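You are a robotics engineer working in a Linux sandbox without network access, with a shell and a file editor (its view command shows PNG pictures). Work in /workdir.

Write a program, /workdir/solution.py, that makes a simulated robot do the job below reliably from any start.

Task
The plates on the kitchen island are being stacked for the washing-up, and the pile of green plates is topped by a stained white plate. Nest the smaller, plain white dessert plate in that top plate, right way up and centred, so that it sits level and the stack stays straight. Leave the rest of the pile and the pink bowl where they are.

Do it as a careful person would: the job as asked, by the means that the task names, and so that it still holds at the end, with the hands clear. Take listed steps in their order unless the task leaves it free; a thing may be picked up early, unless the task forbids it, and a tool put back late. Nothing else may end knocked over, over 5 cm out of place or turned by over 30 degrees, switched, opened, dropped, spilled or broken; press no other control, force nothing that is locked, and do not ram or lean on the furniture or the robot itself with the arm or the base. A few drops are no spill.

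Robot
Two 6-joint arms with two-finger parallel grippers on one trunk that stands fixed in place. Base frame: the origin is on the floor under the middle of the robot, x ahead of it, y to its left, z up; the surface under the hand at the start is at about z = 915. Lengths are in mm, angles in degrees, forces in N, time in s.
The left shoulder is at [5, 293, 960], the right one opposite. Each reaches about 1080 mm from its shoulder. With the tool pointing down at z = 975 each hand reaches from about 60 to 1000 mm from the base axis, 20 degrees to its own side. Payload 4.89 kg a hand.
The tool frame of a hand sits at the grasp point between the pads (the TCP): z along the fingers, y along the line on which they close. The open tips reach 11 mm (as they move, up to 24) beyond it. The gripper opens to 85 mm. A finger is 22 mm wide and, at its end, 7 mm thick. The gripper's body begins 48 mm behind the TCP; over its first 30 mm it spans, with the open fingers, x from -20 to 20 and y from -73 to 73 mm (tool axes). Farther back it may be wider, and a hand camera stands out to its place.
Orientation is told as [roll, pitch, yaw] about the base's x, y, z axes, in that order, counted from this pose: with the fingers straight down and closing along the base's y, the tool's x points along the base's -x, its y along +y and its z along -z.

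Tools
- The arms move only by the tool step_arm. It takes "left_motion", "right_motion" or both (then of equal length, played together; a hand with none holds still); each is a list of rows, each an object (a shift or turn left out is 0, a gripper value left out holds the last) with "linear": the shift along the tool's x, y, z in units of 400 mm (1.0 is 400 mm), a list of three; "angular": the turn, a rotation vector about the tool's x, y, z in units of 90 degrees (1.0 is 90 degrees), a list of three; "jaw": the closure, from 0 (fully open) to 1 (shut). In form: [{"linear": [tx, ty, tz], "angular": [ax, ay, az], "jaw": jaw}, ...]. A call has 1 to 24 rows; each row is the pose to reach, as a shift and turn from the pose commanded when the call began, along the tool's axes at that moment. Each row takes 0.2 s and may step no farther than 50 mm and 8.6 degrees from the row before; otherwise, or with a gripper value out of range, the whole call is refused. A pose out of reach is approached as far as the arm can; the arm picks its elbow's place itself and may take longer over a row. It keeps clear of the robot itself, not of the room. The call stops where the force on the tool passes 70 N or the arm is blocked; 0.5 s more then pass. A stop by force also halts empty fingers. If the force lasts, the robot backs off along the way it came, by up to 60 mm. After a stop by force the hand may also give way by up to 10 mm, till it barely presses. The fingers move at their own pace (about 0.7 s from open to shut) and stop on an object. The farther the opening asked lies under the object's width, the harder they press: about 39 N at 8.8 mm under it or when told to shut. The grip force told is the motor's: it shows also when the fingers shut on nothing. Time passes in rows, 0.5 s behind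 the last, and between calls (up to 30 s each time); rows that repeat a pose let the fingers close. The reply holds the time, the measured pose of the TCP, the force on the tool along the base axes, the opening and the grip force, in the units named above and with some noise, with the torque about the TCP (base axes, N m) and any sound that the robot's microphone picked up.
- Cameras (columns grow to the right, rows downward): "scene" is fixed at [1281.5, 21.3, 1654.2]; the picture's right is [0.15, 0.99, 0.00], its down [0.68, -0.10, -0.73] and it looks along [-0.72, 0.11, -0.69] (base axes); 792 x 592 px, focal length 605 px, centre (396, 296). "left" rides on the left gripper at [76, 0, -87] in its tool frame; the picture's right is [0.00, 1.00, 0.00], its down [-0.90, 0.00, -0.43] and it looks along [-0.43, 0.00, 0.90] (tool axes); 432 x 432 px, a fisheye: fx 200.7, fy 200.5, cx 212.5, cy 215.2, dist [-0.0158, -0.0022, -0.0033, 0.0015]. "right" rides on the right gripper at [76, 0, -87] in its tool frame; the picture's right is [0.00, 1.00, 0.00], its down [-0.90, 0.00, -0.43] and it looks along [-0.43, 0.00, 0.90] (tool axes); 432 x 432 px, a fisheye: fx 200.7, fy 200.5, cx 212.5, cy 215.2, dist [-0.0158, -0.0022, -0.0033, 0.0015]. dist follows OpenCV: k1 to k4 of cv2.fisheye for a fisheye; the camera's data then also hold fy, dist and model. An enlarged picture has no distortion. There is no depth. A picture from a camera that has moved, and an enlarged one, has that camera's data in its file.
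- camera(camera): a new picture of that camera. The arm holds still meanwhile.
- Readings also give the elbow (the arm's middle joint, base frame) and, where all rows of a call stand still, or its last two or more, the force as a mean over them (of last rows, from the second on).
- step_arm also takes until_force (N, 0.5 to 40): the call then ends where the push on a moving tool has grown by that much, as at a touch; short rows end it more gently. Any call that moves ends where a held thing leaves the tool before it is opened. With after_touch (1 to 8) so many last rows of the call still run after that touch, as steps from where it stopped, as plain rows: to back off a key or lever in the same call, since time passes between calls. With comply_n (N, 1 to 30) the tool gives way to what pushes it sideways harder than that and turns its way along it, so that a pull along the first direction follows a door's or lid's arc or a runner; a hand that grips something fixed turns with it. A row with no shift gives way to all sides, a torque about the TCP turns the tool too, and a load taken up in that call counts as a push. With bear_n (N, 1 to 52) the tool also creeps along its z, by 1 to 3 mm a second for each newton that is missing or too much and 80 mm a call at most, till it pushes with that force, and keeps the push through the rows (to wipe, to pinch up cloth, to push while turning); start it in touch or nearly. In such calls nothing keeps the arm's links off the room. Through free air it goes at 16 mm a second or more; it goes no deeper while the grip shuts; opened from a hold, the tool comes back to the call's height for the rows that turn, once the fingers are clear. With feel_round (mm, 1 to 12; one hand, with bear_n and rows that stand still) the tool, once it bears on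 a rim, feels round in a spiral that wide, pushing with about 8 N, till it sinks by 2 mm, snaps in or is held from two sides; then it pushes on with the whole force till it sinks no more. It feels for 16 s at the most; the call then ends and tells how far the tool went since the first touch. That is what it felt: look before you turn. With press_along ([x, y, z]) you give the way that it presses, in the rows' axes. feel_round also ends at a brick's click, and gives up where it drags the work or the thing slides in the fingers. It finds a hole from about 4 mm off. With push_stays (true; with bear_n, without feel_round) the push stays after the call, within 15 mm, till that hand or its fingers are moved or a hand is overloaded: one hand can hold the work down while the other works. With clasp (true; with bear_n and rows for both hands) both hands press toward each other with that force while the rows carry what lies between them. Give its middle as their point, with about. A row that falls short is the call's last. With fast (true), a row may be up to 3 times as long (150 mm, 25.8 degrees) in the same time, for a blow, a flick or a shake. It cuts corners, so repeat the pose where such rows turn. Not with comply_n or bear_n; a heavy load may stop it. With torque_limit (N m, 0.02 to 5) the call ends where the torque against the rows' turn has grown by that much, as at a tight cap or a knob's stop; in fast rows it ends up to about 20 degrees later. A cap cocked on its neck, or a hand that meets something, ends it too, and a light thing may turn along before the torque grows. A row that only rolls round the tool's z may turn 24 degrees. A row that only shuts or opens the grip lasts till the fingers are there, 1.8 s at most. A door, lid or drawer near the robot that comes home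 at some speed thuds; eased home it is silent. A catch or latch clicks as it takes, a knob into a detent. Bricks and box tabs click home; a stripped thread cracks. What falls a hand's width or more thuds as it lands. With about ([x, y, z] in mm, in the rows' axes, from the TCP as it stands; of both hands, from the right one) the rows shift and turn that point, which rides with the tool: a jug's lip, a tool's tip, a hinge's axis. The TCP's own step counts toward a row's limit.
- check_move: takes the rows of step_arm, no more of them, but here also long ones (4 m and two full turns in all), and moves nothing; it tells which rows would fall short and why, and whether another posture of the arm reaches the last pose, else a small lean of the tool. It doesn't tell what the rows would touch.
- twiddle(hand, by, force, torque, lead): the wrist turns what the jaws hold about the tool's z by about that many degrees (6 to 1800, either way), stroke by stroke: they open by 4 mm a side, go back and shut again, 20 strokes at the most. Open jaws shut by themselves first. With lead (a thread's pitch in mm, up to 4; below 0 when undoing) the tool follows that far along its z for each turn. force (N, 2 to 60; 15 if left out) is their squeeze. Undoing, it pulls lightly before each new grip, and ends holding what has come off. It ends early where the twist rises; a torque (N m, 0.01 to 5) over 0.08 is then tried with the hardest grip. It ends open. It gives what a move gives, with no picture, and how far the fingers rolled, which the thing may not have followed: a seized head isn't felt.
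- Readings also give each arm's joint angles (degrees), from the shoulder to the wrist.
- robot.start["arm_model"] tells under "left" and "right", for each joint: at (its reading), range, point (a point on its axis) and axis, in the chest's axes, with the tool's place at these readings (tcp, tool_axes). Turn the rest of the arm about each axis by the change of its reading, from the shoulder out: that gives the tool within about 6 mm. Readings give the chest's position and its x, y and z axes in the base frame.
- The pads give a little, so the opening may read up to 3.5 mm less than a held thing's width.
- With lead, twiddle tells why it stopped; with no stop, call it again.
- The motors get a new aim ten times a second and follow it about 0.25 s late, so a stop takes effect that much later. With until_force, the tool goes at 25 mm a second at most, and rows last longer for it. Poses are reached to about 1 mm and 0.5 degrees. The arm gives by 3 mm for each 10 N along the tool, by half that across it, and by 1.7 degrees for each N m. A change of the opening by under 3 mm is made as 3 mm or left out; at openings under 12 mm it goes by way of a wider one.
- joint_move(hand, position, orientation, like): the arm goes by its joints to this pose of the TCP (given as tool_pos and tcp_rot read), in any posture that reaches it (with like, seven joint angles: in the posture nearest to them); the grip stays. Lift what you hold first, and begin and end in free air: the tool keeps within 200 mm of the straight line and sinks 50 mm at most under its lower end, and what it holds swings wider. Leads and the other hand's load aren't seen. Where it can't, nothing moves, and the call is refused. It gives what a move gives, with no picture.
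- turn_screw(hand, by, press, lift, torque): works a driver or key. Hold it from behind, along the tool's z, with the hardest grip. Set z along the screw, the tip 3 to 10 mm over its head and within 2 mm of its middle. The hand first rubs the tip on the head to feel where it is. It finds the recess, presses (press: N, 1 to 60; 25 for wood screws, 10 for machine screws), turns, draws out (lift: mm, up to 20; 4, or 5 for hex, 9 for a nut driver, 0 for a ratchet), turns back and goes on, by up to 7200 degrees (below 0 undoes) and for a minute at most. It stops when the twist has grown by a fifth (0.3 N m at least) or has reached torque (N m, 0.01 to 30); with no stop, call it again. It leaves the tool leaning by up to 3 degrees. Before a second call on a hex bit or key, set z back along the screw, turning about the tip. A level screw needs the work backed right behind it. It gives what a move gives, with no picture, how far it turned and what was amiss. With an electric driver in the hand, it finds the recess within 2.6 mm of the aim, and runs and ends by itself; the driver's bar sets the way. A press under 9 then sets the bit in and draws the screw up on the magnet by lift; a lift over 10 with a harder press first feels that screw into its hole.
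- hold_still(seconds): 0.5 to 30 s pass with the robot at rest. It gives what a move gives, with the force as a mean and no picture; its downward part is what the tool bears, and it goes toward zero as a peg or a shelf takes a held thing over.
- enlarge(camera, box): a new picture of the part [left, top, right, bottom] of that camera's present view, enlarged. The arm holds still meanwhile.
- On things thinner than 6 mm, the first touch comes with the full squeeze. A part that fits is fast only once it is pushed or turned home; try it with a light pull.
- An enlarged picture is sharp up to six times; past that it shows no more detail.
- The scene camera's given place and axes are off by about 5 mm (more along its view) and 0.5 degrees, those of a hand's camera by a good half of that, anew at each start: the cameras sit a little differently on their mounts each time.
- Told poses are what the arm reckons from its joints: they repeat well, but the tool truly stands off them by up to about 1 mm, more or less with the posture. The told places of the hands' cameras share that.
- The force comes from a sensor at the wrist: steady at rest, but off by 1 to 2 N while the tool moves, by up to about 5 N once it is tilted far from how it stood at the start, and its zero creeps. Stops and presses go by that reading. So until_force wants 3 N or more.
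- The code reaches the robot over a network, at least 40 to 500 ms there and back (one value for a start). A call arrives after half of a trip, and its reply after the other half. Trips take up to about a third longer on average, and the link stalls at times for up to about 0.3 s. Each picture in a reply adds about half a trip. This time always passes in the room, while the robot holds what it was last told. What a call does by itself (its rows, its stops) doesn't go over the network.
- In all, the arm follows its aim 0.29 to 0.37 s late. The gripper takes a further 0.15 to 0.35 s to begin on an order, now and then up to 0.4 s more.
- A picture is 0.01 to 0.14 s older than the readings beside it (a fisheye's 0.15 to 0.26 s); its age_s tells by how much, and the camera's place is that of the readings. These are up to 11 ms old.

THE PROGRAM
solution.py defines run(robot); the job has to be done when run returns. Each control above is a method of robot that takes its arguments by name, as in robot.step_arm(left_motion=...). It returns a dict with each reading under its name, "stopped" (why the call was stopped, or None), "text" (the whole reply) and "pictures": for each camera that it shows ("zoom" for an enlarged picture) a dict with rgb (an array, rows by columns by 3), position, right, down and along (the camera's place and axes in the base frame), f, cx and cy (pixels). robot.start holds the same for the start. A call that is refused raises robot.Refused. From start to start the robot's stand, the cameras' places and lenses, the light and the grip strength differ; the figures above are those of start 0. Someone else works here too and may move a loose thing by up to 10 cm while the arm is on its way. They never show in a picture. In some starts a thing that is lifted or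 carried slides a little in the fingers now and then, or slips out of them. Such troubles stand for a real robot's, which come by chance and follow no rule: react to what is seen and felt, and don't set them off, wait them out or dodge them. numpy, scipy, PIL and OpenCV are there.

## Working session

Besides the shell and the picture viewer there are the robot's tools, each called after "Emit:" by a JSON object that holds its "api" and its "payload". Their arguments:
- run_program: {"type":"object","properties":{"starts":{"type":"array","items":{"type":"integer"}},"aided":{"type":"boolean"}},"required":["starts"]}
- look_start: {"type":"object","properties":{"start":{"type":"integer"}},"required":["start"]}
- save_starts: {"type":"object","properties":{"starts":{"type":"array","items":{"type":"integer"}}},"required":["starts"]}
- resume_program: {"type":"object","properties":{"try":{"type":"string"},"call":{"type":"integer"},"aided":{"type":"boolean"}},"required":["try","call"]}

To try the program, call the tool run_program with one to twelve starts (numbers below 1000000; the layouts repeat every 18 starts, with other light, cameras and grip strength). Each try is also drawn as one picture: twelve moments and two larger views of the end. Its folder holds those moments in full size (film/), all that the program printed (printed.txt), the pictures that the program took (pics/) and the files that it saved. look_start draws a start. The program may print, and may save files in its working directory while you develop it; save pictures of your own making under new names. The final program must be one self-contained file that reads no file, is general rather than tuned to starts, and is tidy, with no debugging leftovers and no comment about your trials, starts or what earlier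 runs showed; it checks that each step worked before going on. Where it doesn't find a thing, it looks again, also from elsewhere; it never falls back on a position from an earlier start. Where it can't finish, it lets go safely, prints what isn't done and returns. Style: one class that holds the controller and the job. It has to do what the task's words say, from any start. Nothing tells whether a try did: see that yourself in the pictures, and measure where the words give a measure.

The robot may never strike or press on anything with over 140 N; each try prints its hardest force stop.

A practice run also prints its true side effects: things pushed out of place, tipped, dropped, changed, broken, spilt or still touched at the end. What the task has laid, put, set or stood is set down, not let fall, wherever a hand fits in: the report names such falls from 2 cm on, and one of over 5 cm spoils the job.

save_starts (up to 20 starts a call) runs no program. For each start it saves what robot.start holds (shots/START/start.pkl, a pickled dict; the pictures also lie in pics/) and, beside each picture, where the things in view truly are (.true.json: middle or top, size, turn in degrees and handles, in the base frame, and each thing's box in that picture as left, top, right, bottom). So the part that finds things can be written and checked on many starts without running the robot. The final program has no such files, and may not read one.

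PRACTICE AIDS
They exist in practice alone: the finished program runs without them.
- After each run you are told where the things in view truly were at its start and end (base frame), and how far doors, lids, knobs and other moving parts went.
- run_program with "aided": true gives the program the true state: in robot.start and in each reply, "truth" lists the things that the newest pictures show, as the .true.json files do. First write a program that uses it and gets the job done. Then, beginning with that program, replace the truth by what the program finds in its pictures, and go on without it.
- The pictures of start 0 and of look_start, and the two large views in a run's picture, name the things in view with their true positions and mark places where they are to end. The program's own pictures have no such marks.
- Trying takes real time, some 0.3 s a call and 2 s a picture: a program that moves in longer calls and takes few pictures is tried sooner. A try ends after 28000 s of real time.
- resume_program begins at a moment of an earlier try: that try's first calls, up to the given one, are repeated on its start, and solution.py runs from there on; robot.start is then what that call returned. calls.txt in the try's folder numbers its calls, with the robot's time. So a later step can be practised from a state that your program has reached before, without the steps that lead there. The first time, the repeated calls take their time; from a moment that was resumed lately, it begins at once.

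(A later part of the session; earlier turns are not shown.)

View /workdir/m0.png

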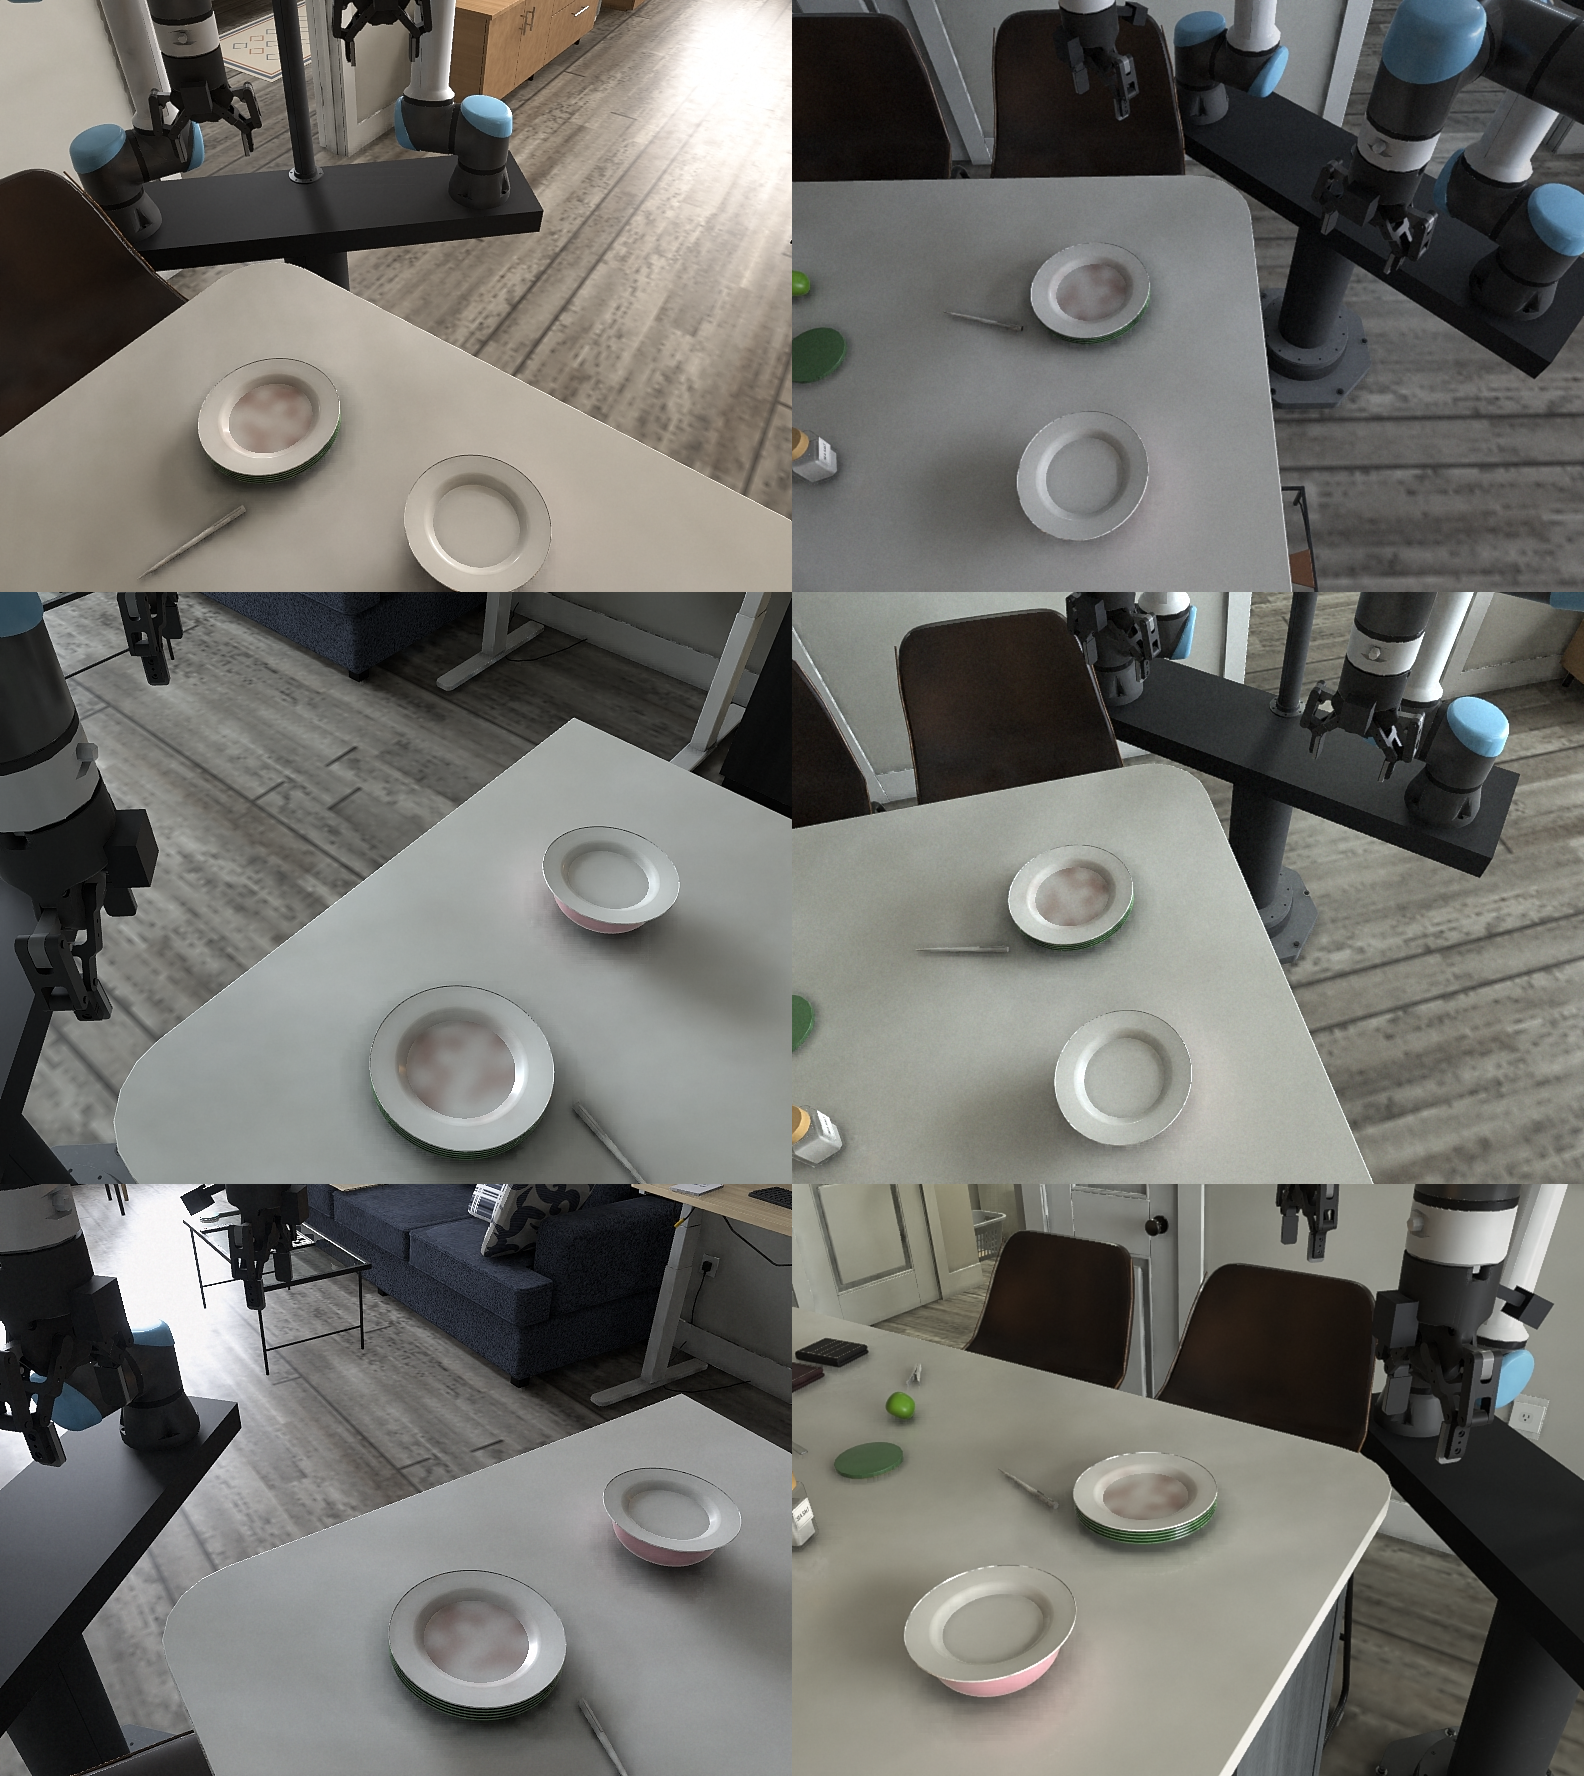

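View /workdir/m1.png

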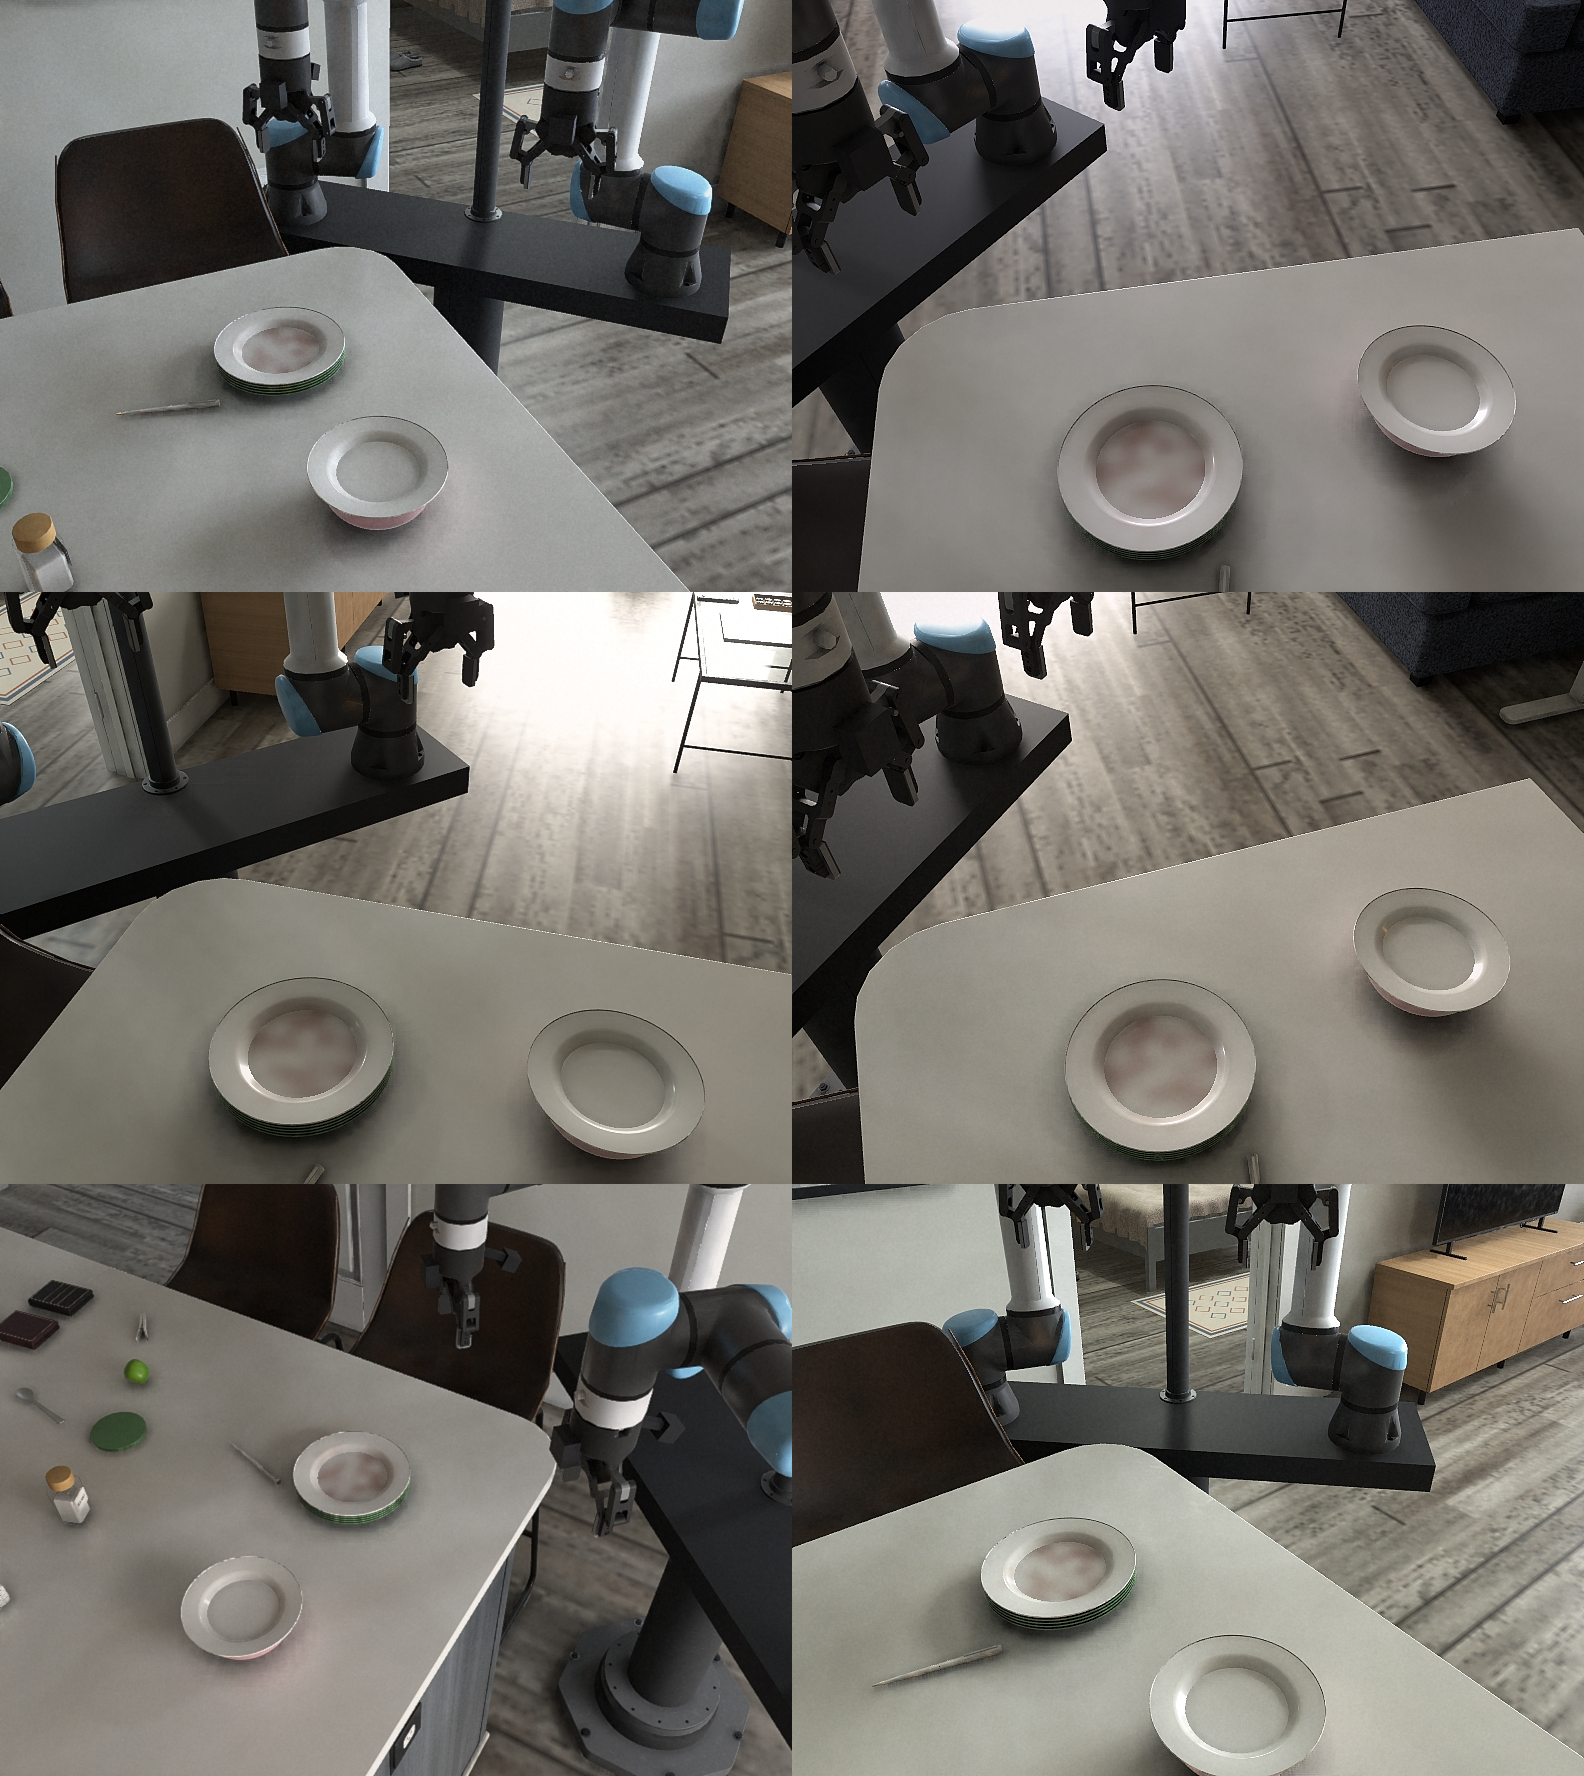

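View /workdir/m2.png

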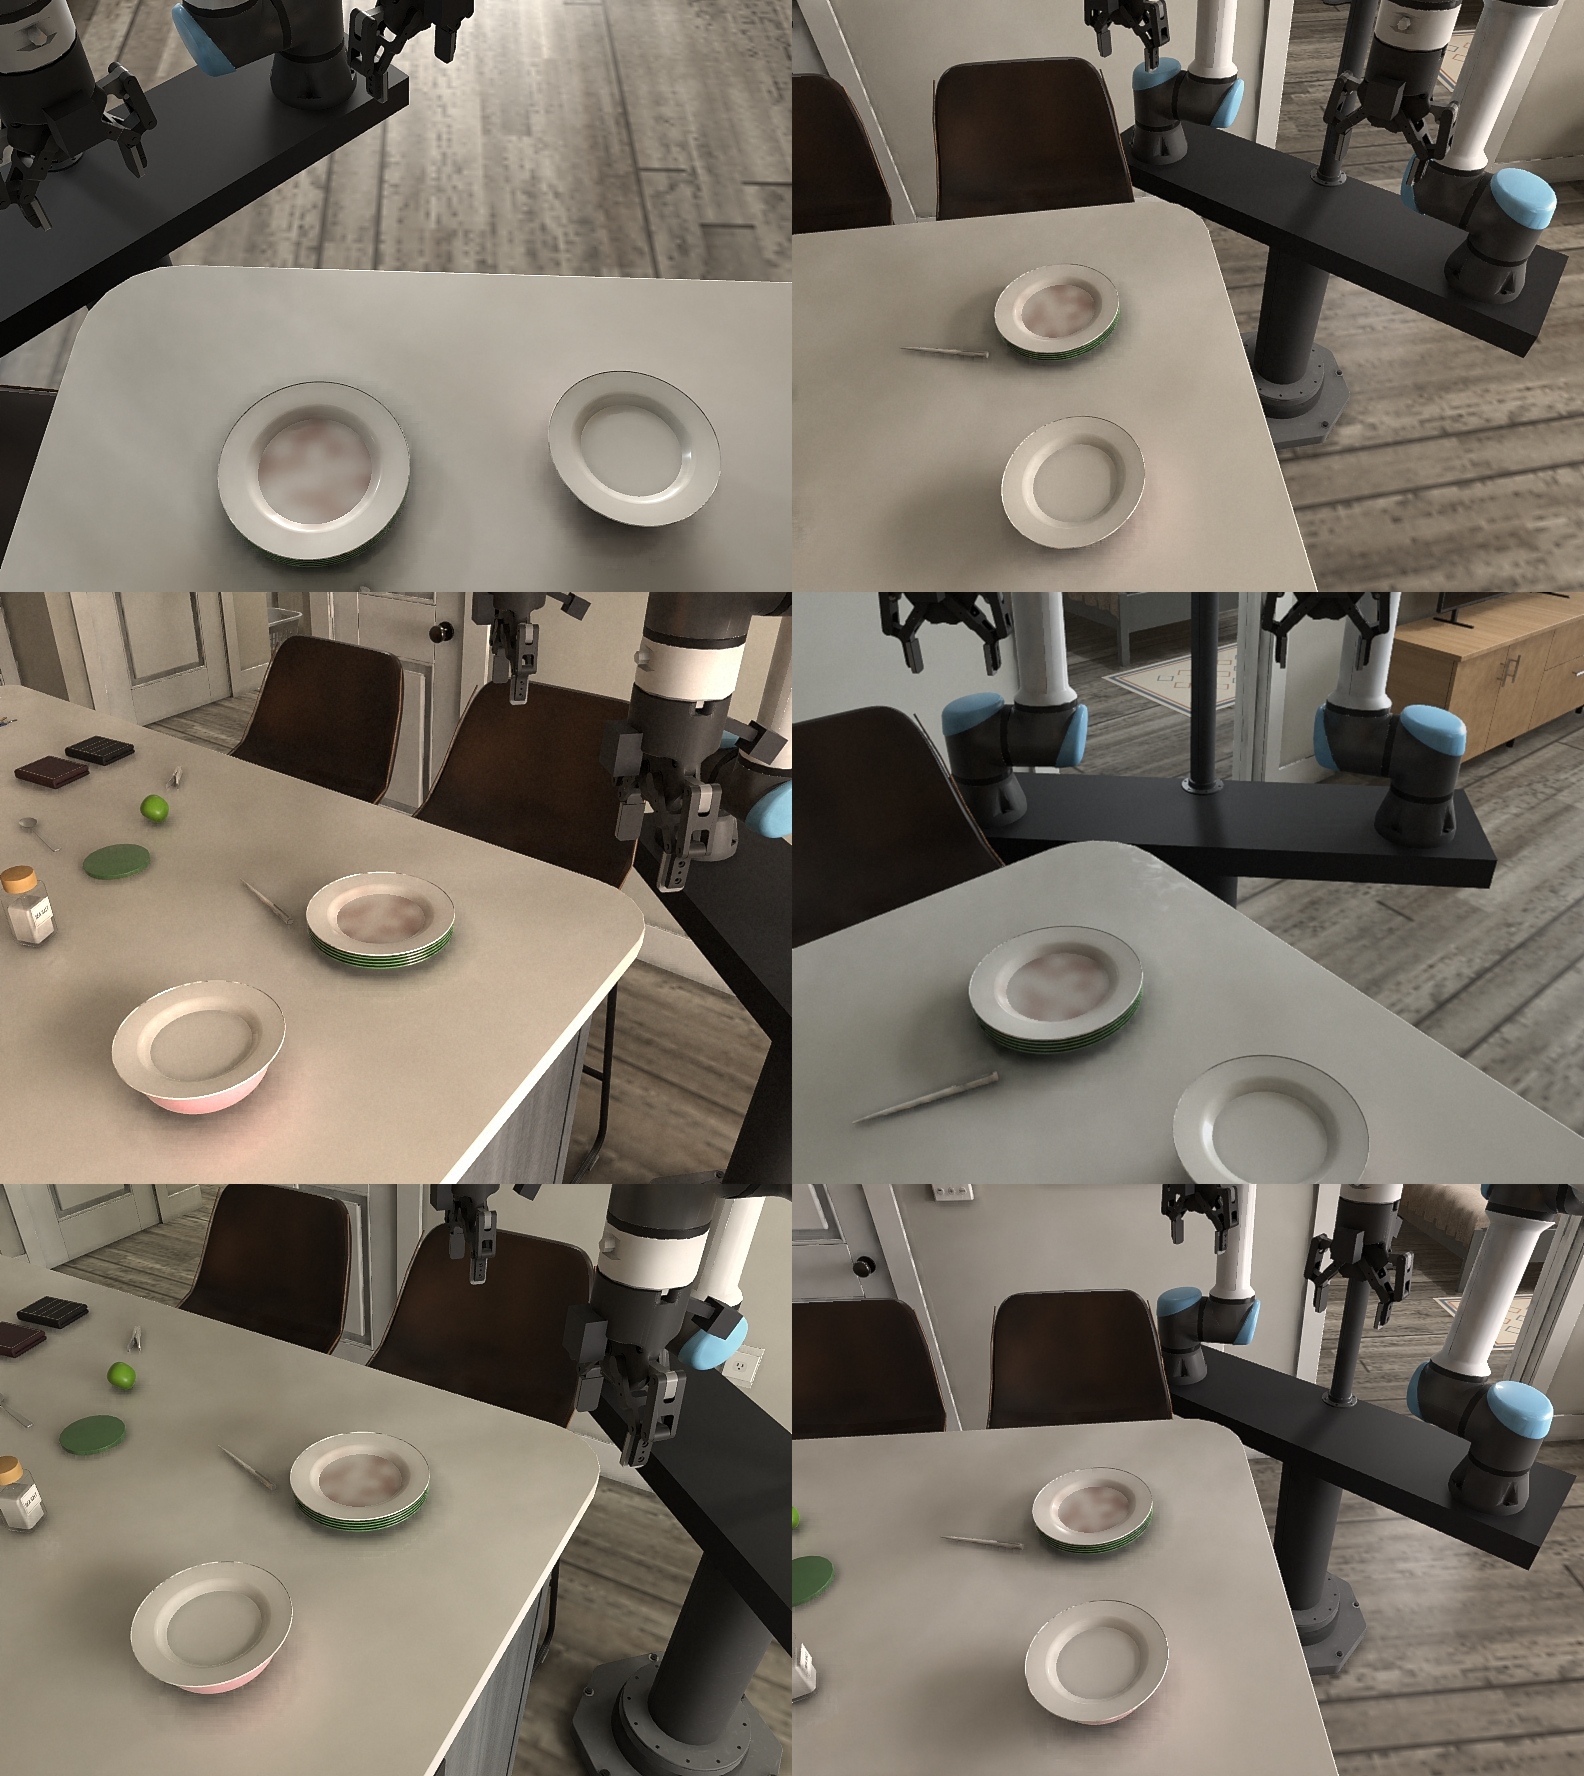

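```bash
cd /workdir; cat > kin.py <<'E'
import numpy as np, pickle
from scipy.spatial.transform import Rotation as Rot
from scipy.optimize import least_squares
def fk(m,q):
    R=np.eye(3); t=np.zeros(3); pts=[]
    for i in range(7):
        a=np.array(m['axis'][i]); p=np.array(m['point'][i])
        pts.append(R@p+t)
        if np.linalg.norm(a)<.5: continue
        Ri=Rot.from_rotvec(a/np.linalg.norm(a)*np.radians(q[i]-m['at'][i])).as_matrix()
        t=R@(p-Ri@p)+t; R=R@Ri
    o=np.array([0,0,960.])
    return R@np.array(m['tcp'])+t+o, R@np.array(m['tool_axes']).T, np.array(pts)+o
def ik(m,p,R,q0):
    idx=[0,1,3,4,5,6]
    def f(x):
        q=np.zeros(7); q[idx]=x
        P,Q,_=fk(m,q)
        return np.r_[(P-p)/5,np.degrees(Rot.from_matrix(Q@R.T).as_rotvec())]
    r=least_squares(f,np.array(q0)[idx]); q=np.zeros(7); q[idx]=r.x
    return q,np.abs(r.fun).max()
def side(az,pitch,flip=False):
    a=np.radians(az);p=np.radians(pitch)
    z=np.array([np.cos(a)*np.cos(p),np.sin(a)*np.cos(p),-np.sin(p)])
    x=np.array([np.sin(a),-np.cos(a),0])*(-1 if flip else 1)
    return np.c_[x,np.cross(z,x),z]
if __name__=='__main__':
    np.set_printoptions(precision=0,suppress=True,linewidth=160)
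    s=pickle.load(open('shots/0/start.pkl','rb')); m=s['arm_model']['left']
    c=s['pictures']['scene']
    def bp(u,v,z):
        d=c['along']+c['right']*(u-c['cx'])/c['f']+c['down']*(v-c['cy'])/c['f']
        return c['position']+d*(z-c['position'][2])/d[2]
    print('edge',bp(310,270,915),bp(791,518,915),bp(240,267,915),bp(0,437,915))
    for name,C,pitch in (('pick',(969,163,980),15),('place',(757,-78,958),22)):
      for az in (20,0,-20,-35,-45,-60,-75,-90,-110):
        R=side(az,pitch); h=np.array([np.cos(np.radians(az)),np.sin(np.radians(az)),0])
        p=np.array(C)-h*85
        q=m['at']
        P0,R0,_=fk(m,q)
        for k in np.linspace(0,1,15):
            Rk=Rot.from_rotvec(Rot.from_matrix(R@R0.T).as_rotvec()*k).as_matrix()@R0
            q,e=ik(m,P0+(p-P0)*k,Rk,q)
        print(name,az,q,round(e,1),*fk(m,q)[2][3:])
E
python3 kin.py
```

```text
edge [417.  -8. 915.] [996. 577. 915.] [ 389. -137.  915.] [ 714. -463.  915.]
pick 20 [ 20.  57.   0.  71. 199. 129. 102.] 0.0 [ 393.  291. 1191.] [682. 185. 948.] [638.  65. 948.] [ 760.   87. 1017.]
pick 0 [ 12.  51.   0.  85. 211. 101.  93.] 0.0 [ 382.  347. 1227.] [650. 293. 946.] [624. 168. 946.] [ 747.  163. 1017.]
pick -20 [  1.  49.   0.  89. 212.  72.  85.] 0.0 [ 382.  406. 1237.] [645. 400. 946.] [642. 273. 946.] [ 760.  239. 1017.]
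pick -35 [ -5.  51.   0.  84. 206.  51.  78.] 0.0 [ 389.  444. 1228.] [663. 469. 948.] [675. 343. 948.] [ 787.  290. 1017.]
pick -45 [ -9.  53.   0.  79. 198.  39.  71.] 0.0 [ 397.  464. 1215.] [684. 508. 952.] [703. 382. 952.] [ 812.  320. 1017.]
pick -60 [-12.  56.   0.  69. 175.  23.  52.] 0.0 [ 408.  485. 1195.] [720. 550. 967.] [746. 426. 967.] [ 858.  355. 1017.]
pick -75 [-13.  58.   0.  56. 122.  15.   8.] 0.0 [ 412.  493. 1187.] [ 762.  573. 1029.] [ 790.  449. 1029.] [ 912.  378. 1017.]
pick -90 [-12.  80.   0.  -0.  46.  19. -36.] 1.6 [ 471.  503. 1032.] [ 848.  586. 1099.] [ 875.  462. 1099.] [ 959.  383. 1017.]
pick -110 [-11.  80.   0.  -0.  44.  24. -43.] 14.8 [ 471.  494. 1037.] [ 850.  568. 1108.] [ 874.  443. 1108.] [ 948.  365. 1016.]
place 20 [ 45.  52.   0.  76. 174. 148. 129.] 0.0 [ 291.  175. 1219.] [508. -45. 977.] [ 417. -134.  977.] [ 553. -152. 1011.]
place 0 [ 40.  47.   0.  92. 200. 126. 107.] 0.0 [ 292.  217. 1252.] [493.  49. 960.] [412. -48. 960.] [ 540.  -78. 1011.]
place -20 [ 30.  42.   0. 103. 212. 100.  94.] 0.0 [ 302.  271. 1276.] [497. 157. 956.] [433.  47. 956.] [ 553.   -4. 1011.]
place -35 [ 22.  40.   0. 106. 214.  78.  85.] 0.0 [ 314.  312. 1283.] [515. 232. 956.] [468. 114. 956.] [ 580.   46. 1011.]
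place -45 [ 16.  41.   0. 105. 211.  64.  78.] 0.0 [ 323.  336. 1283.] [534. 274. 958.] [498. 152. 958.] [ 604.   75. 1011.]
place -60 [ 10.  42.   0. 101. 201.  45.  66.] 0.0 [ 338.  365. 1277.] [571. 324. 964.] [550. 199. 964.] [ 649.  110. 1011.]
place -75 [  6.  43.   0.  94. 178.  30.  46.] 0.0 [ 350.  383. 1269.] [616. 355. 982.] [603. 229. 982.] [ 701.  131. 1011.]
place -90 [  4.  44.   0.  82. 138.  22.  12.] 0.0 [ 356.  390. 1264.] [ 669.  366. 1030.] [ 659.  239. 1030.] [ 757.  139. 1011.]
place -110 [  5.  56.   0.  48.  72.  26. -35.] 0.0 [ 411.  381. 1196.] [ 790.  347. 1102.] [ 779.  220. 1102.] [ 831.  126. 1011.]
```

```bash
cd /workdir; cat > lib.py <<'E'
import pickle, time
import numpy as np
from scipy.spatial.transform import Rotation as Rot
DOWN=np.diag([-1.,1.,-1.])
def side(az,pitch,flip=False):
    a=np.radians(az);p=np.radians(pitch)
    z=np.array([np.cos(a)*np.cos(p),np.sin(a)*np.cos(p),-np.sin(p)])
    x=np.array([np.sin(a),-np.cos(a),0])*(-1 if flip else 1)
    return np.c_[x,np.cross(z,x),z]
def rpy(R): return Rot.from_matrix(R@DOWN).as_euler('xyz',degrees=True).tolist()
class B:
    def __init__(s,robot):
        s.r=robot; s.last=robot.start; s.n=0; s.truth={}; s.note(robot.start)
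    def note(s,r):
        if 'left_tool_pos' in r: s.last=r
        t=r.get('truth')
        if t:
            for x in (t['things'] if isinstance(t,dict) else t):
                s.truth[(x['name'],'top' in x)]=x
        return r
    def pose(s,h):
        return np.array(s.last[h+'_tool_pos']),Rot.from_euler('xyz',s.last[h+'_tcp_rot'],degrees=True).as_matrix()@DOWN
    def move(s,h,p,R=None,jaw=None,step=35,ang=7,hold=0,**kw):
        while True:
            p0,R0=s.pose(h)
            if R is None: R=R0
            d=R0.T@(np.array(p)-p0); w=Rot.from_matrix(R0.T@R).as_rotvec()
            n=max(1,int(np.ceil(max(np.linalg.norm(d)/step,np.degrees(np.linalg.norm(w))/ang))))
            rows=[]
            for k in range(1,min(n,24-hold)+1):
                row={'linear':(d*k/n/400).tolist(),'angular':(w*k/n/(np.pi/2)).tolist()}
                if jaw is not None: row['jaw']=jaw
                rows.append(row)
            rows+= [rows[-1]]*hold
            r=s.note(s.r.step_arm(**{h+'_motion':rows},**kw))
            if r['stopped'] or n<=24-hold: break
        s.say(h,r); return r
    def say(s,h,r):
        print('t',r['time'],h,r[h+'_tool_pos'],r[h+'_tcp_rot'],'F',r[h+'_contact_force'],'M',r[h+'_moment'],'w',r[h+'_grip_width'],r[h+'_grip_force'],'q',r[h+'_joint angles'],r['stopped'],list(r.get('pictures',{})))
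    def jm(s,h,p,R,like=None):
        kw={'like':like} if like else {}
        r=s.note(s.r.joint_move(hand=h,position=list(map(float,p)),orientation=rpy(R),**kw)); s.say(h,r); return r
    def save(s,name,pic):
        pickle.dump(dict(pic=pic,truth=dict(s.truth),L=s.pose('left'),R=s.pose('right')),open(name+'.pkl','wb'))
    def cam(s,c,name):
        r=s.note(s.r.camera(camera=c)); s.save(name,r['pictures'][c]); return r['pictures'][c]
    def zoom(s,c,box,name):
        r=s.note(s.r.enlarge(camera=c,box=[int(b) for b in box])); z=r['pictures']['zoom']; s.save(name,z)
        print(name,box,{k:(v.shape if k=='rgb' else v) for k,v in z.items()}); return z
def project(c,P):
    d=np.atleast_2d(P)-c['position']; x=d@c['right'];y=d@c['down'];z=d@c['along']
    if c.get('model')=='fisheye':
        r=np.hypot(x,y); th=np.arctan2(r,z); k=c['dist']; t2=th*th
        s=th*(1+t2*(k[0]+t2*(k[1]+t2*(k[2]+t2*k[3]))))/np.maximum(r,1e-9)
    else: s=1/z
    return np.c_[c['cx']+c['f']*x*s,c['cy']+c.get('fy',c['f'])*y*s]
def ring(c,r,n=72):
    a=np.linspace(0,2*np.pi,n,endpoint=False); return np.array(c)+r*np.c_[np.cos(a),np.sin(a),0*a]
def boxof(c,P,m=6):
    u=project(c,P); H,W=c['rgb'].shape[:2]
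    return [max(0,u[:,0].min()-m),max(0,u[:,1].min()-m),min(W,u[:,0].max()+m),min(H,u[:,1].max()+m)]
E
cat > ex1.py <<'E'
def run(robot):
    b=B(robot)
    print(type(robot.start['truth']), str(robot.start['truth'])[:300])
    P=np.array(b.truth[('snack plate',False)]['centre'])+[0,0,10]
    S=np.array(b.truth[('lunch plate',True)]['top'])+[0,0,16]
    sc=robot.start['pictures']['scene']
    b.zoom('scene',boxof(sc,ring(P,95),10),'sP'); b.zoom('scene',boxof(sc,ring(S,105),10),'sS')
    az=-35; h=np.array([np.cos(np.radians(az)),np.sin(np.radians(az)),0])
    r=b.jm('left',P-h*170+[0,0,130],side(az,25),like=[0,35,0,80,30,-60,-95])
    print(r['text'])
    c=b.cam('left','l1'); b.zoom('left',boxof(c,ring(P,95)),'l1z'); b.zoom('left',boxof(c,ring(S,105)),'l1s')
    b.move('left',P-h*140+[0,0,10],side(az,15))
    c=b.cam('left','l2'); b.zoom('left',boxof(c,np.r_[ring(P,95),ring(P-[0,0,70],60)]),'l2z')
    b.move('left',P-h*190+[0,0,-5],side(az,2),jaw=0.7)
    c=b.cam('left','l3'); b.zoom('left',boxof(c,np.r_[ring(P,95),ring(P-[0,0,70],60)]),'l3z')
    b.zoom('left',boxof(c,np.r_[ring(S,105),ring(S-[0,0,40],60)]),'l3s')
    b.move('right',S+[-40,0,130],DOWN)
    c=b.cam('right','r1'); b.zoom('right',boxof(c,ring(S,105)),'r1z')
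    b.move('right',S+[60,0,130],DOWN)
    c=b.cam('right','r2'); b.zoom('right',boxof(c,ring(S,105)),'r2z')
    print(b.r.camera(camera='scene')['text'])
E
cat lib.py ex1.py > solution.py
```

```text
(no output)
```

Emit:
{"api": "run_program", "payload": {"starts": [2], "aided": true}}

```text
start 2: the program ran to its end; ended at 16 s after 20 calls; force stops 0; side effects: none; picture: runs/002_start2/film.png
truly, at the start (base frame, mm): snack plate middle [933.0, 127.0, 976.0], turned -135.0 degrees; lunch plate top [721.0, -113.0, 940.0], turned -135.0 degrees; lunch plate middle [721.0, -113.0, 945.0], turned -135.0 degrees; side plate middle [721.0, -113.0, 940.0], turned -135.0 degrees; side plate middle [721.0, -113.0, 935.0], turned -135.0 degrees; side plate middle [721.0, -113.0, 930.0], turned -135.0 degrees; side plate middle [721.0, -113.0, 925.0], turned -135.0 degrees
truly, at the end (base frame, mm): snack plate middle [933.0, 127.0, 976.0], turned -135.0 degrees; lunch plate top [721.0, -113.0, 940.0], turned -135.0 degrees; lunch plate middle [721.0, -113.0, 945.0], turned -135.0 degrees; side plate middle [721.0, -113.0, 940.0], turned -135.0 degrees; side plate middle [721.0, -113.0, 935.0], turned -135.0 degrees; side plate middle [721.0, -113.0, 930.0], turned -135.0 degrees; side plate middle [721.0, -113.0, 925.0], turned -135.0 degrees; cereal bowl middle [933.0, 127.0, 946.0], turned -135.0 degrees; pen middle [877.0, -212.0, 919.0], turned -60.0 degrees; spice jar middle [1177.0, -166.0, 966.0], turned -115.0 degrees; coaster middle [1103.0, -354.0, 919.0], turned -135.0 degrees
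1.5, 0.1] M [-0.01, -0.14, 0.46] w 85.2 0.0 q [-5.8, 33.1, 0.0, 81.6, 5.6, -50.8, -102.4] None []
l2z [np.float64(175.81659655821582), np.float64(103.73638819419978), np.float64(275.7434076039764), np.float64(278.18637016610114)] {'position': array([ 705.7,  193.1, 1019.6]), 'right': array([-0.2098,  0.1474, -0.9665]), 'down': array([0.1762, 0.9781, 0.111 ]), 'along': array([ 0.9618, -0.1471, -0.2312]), 'f': 434.5, 'cx': 182.8, 'cy': 285.4, 'age_s': 0.232, 'rgb': (432, 432, 3)}
t 9.1 left [777.9, 235.3, 981.9] [-87.9, 0.0, 55.0] F [-3.9, -2.0, -0.2] M [-0.1, -0.12, 0.58] w 25.2 0.1 q [-9.9, 28.4, 0.0, 99.9, 35.3, -45.1, -92.2] None []
l3z [np.float64(198.3703793553606), np.float64(106.83359089536016), np.float64(271.5253306532598), np.float64(254.37599621933106)] {'position': array([663.8, 222.3, 986.2]), 'right': array([-0.033 ,  0.0225, -0.9992]), 'down': array([0.1658, 0.986 , 0.0167]), 'along': array([ 0.9856, -0.1652, -0.0363]), 'f': 517.6, 'cx': 149.2, 'cy': 327.0, 'age_s': 0.206, 'rgb': (432, 432, 3)}
l3s [np.float64(215.80418851423477), 0, np.float64(274.62842501148333), np.float64(39.84116604508833)] {'position': array([663.8, 222.3, 986.2]), 'right': array([-0.0332,  0.0225, -0.9992]), 'down': array([0.1658, 0.986 , 0.0167]), 'along': array([ 0.9856, -0.1652, -0.0365]), 'f': 203.1, 'cx': -3.8, 'cy': 435.4, 'age_s': 0.225, 'rgb': (432, 432, 3)}
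t 12.9 right [681.2, -112.9, 1085.2] [0.0, 0.1, 0.0] F [0.3, -0.5, -0.8] M [0.06, 0.02, 0.01] w 85.2 0.1 q [15.1, 26.3, 0.0, 65.6, 91.8, 90.0, 15.1] None []
r1z [np.float64(124.54509330670436), np.float64(130.28027209549037), np.float64(300.69193246635604), np.float64(291.281876280678)] {'position': array([ 605.4, -113.4, 1173.1]), 'right': array([-6.e-04,  1.e+00,  6.e-04]), 'down': array([9.034e-01, 4.000e-04, 4.289e-01]), 'along': array([ 4.289e-01,  7.000e-04, -9.034e-01]), 'f': 426.0, 'cx': 217.2, 'cy': 229.0, 'age_s': 0.178, 'rgb': (432, 432, 3)}
t 15.0 right [780.7, -112.8, 1087.0] [0.0, 0.1, 0.0] F [-0.1, 0.2, 0.1] M [-0.03, -0.04, 0.0] w 85.2 0.0 q [13.2, 41.9, 0.0, 40.3, 82.1, 90.0, 13.2] None []
r2z [np.float64(115.06870091921827), np.float64(44.73494551072088), np.float64(310.5472541945488), np.float64(234.15877961643582)] {'position': array([ 705. , -113.6, 1173.7]), 'right': array([-7.e-04,  1.e+00,  4.e-04]), 'down': array([9.036e-01, 4.000e-04, 4.282e-01]), 'along': array([ 4.282e-01,  6.000e-04, -9.036e-01]), 'f': 278.9, 'cx': 215.8, 'cy': 391.3, 'age_s': 0.169, 'rgb': (432, 432, 3)}
taken
```

```bash
cd /workdir; ls runs/002_start2 runs/002_start2/pics; cut -c1-260 runs/002_start2/printed.txt | head -40; cat runs/002_start2/calls.txt | cut -c1-150; cat > mont.py <<'E'
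import sys,pickle
from PIL import Image
out=sys.argv[1]; cols=int(sys.argv[2]); ims=[]
for f in sys.argv[3:]:
    ims.append(Image.fromarray(pickle.load(open(f,'rb'))['pic']['rgb']) if f.endswith('pkl') else Image.open(f))
w=max(i.width for i in ims);h=max(i.height for i in ims)
W=Image.new('RGB',(w*cols,h*((len(ims)+cols-1)//cols)))
for k,i in enumerate(ims): W.paste(i,(k%cols*w,k//cols*h))
W.save(out)
E
cd runs/002_start2; python3 ../../mont.py ../../v.png 4 l1.pkl l1z.pkl l1s.pkl l2.pkl l2z.pkl l3.pkl l3z.pkl l3s.pkl r1.pkl r1z.pkl r2.pkl r2z.pkl;  python3 ../../mont.py ../../v2.png 2 sP.pkl sS.pkl
```

```text
runs/002_start2:
calls.txt
film
film.png
l1.pkl
l1s.pkl
l1z.pkl
l2.pkl
l2z.pkl
l3.pkl
l3s.pkl
l3z.pkl
pics
printed.txt
r1.pkl
r1z.pkl
r2.pkl
r2z.pkl
sP.pkl
sS.pkl
solution.py

runs/002_start2/pics:
000_left.json
000_left.png
000_right.json
000_right.png
000_scene.json
000_scene.png
001_zoom.json
001_zoom.png
002_zoom.json
002_zoom.png
004_left.json
004_left.png
005_zoom.json
005_zoom.png
007_zoom.json
007_zoom.png
009_left.json
009_left.png
010_zoom.json
010_zoom.png
012_left.json
012_left.png
013_zoom.json
013_zoom.png
014_zoom.json
014_zoom.png
017_right.json
017_right.png
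018_zoom.json
018_zoom.png
020_right.json
020_right.png
021_zoom.json
021_zoom.png
022_scene.json
022_scene.png
<class 'list'> [{'name': 'snack plate', 'centre': [933.0, 127.0, 976.0], 'size': [170.0, 170.0, 21.0], 'yaw': -135.0, 'tilt': 0, 'foot_top_z': [965.0, 986.0]}, {'name': 'lunch plate', 'top': [721.0, -113.0, 940.0], 'size': [94.0, 94.0], 'yaw': -135.0}, {'name'
sP [np.float64(534.3581921260102), np.float64(217.45279166910456), np.float64(709.1552101284117), np.float64(346.9363383864403)] {'position': array([ 624.1, -511.7, 1661.9]), 'right': array([ 0.9991, -0.0416,  0.    ]), 'down': array([-0.0306, -0.7357, -0.6766
sS [np.float64(362.6229287089826), np.float64(376.14072114805555), np.float64(582.0202816094666), np.float64(574.0423545933347)] {'position': array([ 624.1, -511.7, 1661.9]), 'right': array([ 0.9991, -0.0416,  0.    ]), 'down': array([-0.0306, -0.7357, -0.6766
t 4.4 left [794.0, 224.2, 1115.4] [-64.9, 0.1, 54.9] F [-2.7, -1.6, 0.2] M [0.02, -0.21, 0.39] w 85.2 0.1 q [-6.7, 28.9, 0.0, 65.4, -27.9, -52.8, -110.7] None []
time: 4.4
left_tool_pos: [794.0, 224.2, 1115.4]
left_tcp_rot: [-64.9, 0.1, 54.9]
left_contact_force: [-2.7, -1.6, 0.2]
left_moment: [0.02, -0.21, 0.39]
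left_grip_width: 85.2
left_grip_force: 0.1
left_joint angles: [-6.7, 28.9, 0.0, 65.4, -27.9, -52.8, -110.7]
left_elbow: [265.0, 436.8, 1331.9]
right_tool_pos: [440.6, -174.8, 1239.1]
right_tcp_rot: [0.0, 0.0, 0.0]
right_contact_force: [0.2, 0.5, 0.1]
right_moment: [-0.07, 0.04, 0.0]
right_grip_width: 85.2
right_grip_force: 0.1
right_joint angles: [15.6, -6.3, 0.0, 81.7, 75.4, 90.0, 15.6]
right_elbow: [12.9, -426.1, 1382.0]
chest position: [0.1, 0.1, 960.0]
chest axes: [[1.0, 0.0, 0.0], [0.0, 1.0, 0.0], [0.0, 0.0, 1.0]]
l1z [np.float64(209.8372076463763), np.float64(109.11076819094598), np.float64(294.02706668298055), np.float64(244.3958696543576)] {'position': array([ 686.2,  206.6, 1154. ]), 'right': array([-0.3486,  0.2425, -0.9054]), 'down': array([0.1998, 0.9629, 0.1811]
l1s [np.float64(230.29584970961378), 0, np.float64(330.8148834463025), np.float64(50.93796661332374)] {'position': array([ 686.2,  206.6, 1154. ]), 'right': array([-0.3485,  0.2424, -0.9055]), 'down': array([0.1997, 0.9629, 0.181 ]), 'along': array([ 0.9158, -
t 7.2 left [817.6, 208.1, 996.4] [-75.3, -0.1, 55.0] F [-3.3, -1.5, 0.1] M [-0.01, -0.14, 0.46] w 85.2 0.0 q [-5.8, 33.1, 0.0, 81.6, 5.6, -50.8, -102.4] None []
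l2z [np.float64(175.81659655821582), np.float64(103.73638819419978), np.float64(275.7434076039764), np.float64(278.18637016610114)] {'position': array([ 705.7,  193.1, 1019.6]), 'right': array([-0.2098,  0.1474, -0.9665]), 'down': array([0.1762, 0.9781, 0.111 
t 9.1 left [777.9, 235.3, 981.9] [-87.9, 0.0, 55.0] F [-3.9, -2.0, -0.2] M [-0.1, -0.12, 0.58] w 25.2 0.1 q [-9.9, 28.4, 0.0, 99.9, 35.3, -45.1, -92.2] None []
l3z [np.float64(198.3703793553606), np.float64(106.83359089536016), np.float64(271.5253306532598), np.float64(254.37599621933106)] {'position': array([663.8, 222.3, 986.2]), 'right': array([-0.033 ,  0.0225, -0.9992]), 'down': array([0.1658, 0.986 , 0.0167]), 
l3s [np.float64(215.80418851423477), 0, np.float64(274.62842501148333), np.float64(39.84116604508833)] {'position': array([663.8, 222.3, 986.2]), 'right': array([-0.0332,  0.0225, -0.9992]), 'down': array([0.1658, 0.986 , 0.0167]), 'along': array([ 0.9856, -0.
t 12.9 right [681.2, -112.9, 1085.2] [0.0, 0.1, 0.0] F [0.3, -0.5, -0.8] M [0.06, 0.02, 0.01] w 85.2 0.1 q [15.1, 26.3, 0.0, 65.6, 91.8, 90.0, 15.1] None []
r1z [np.float64(124.54509330670436), np.float64(130.28027209549037), np.float64(300.69193246635604), np.float64(291.281876280678)] {'position': array([ 605.4, -113.4, 1173.1]), 'right': array([-6.e-04,  1.e+00,  6.e-04]), 'down': array([9.034e-01, 4.000e-04, 4
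t 15.0 right [780.7, -112.8, 1087.0] [0.0, 0.1, 0.0] F [-0.1, 0.2, 0.1] M [-0.03, -0.04, 0.0] w 85.2 0.0 q [13.2, 41.9, 0.0, 40.3, 82.1, 90.0, 13.2] None []
r2z [np.float64(115.06870091921827), np.float64(44.73494551072088), np.float64(310.5472541945488), np.float64(234.15877961643582)] {'position': array([ 705. , -113.6, 1173.7]), 'right': array([-7.e-04,  1.e+00,  4.e-04]), 'down': array([9.036e-01, 4.000e-04, 4
taken
1 0.1 s enlarge
2 0.5 s enlarge
3 4.4 s joint_move
4 4.7 s camera
5 5.1 s enlarge
6 5.5 s enlarge
7 7.2 s step_arm
8 7.5 s camera
9 7.8 s enlarge
10 9.1 s step_arm
11 9.3 s camera
12 9.7 s enlarge
13 10.0 s enlarge
14 12.9 s step_arm
15 13.2 s camera
16 13.5 s enlarge
17 15.0 s step_arm
18 15.2 s camera
19 15.6 s enlarge
20 15.9 s camera
```

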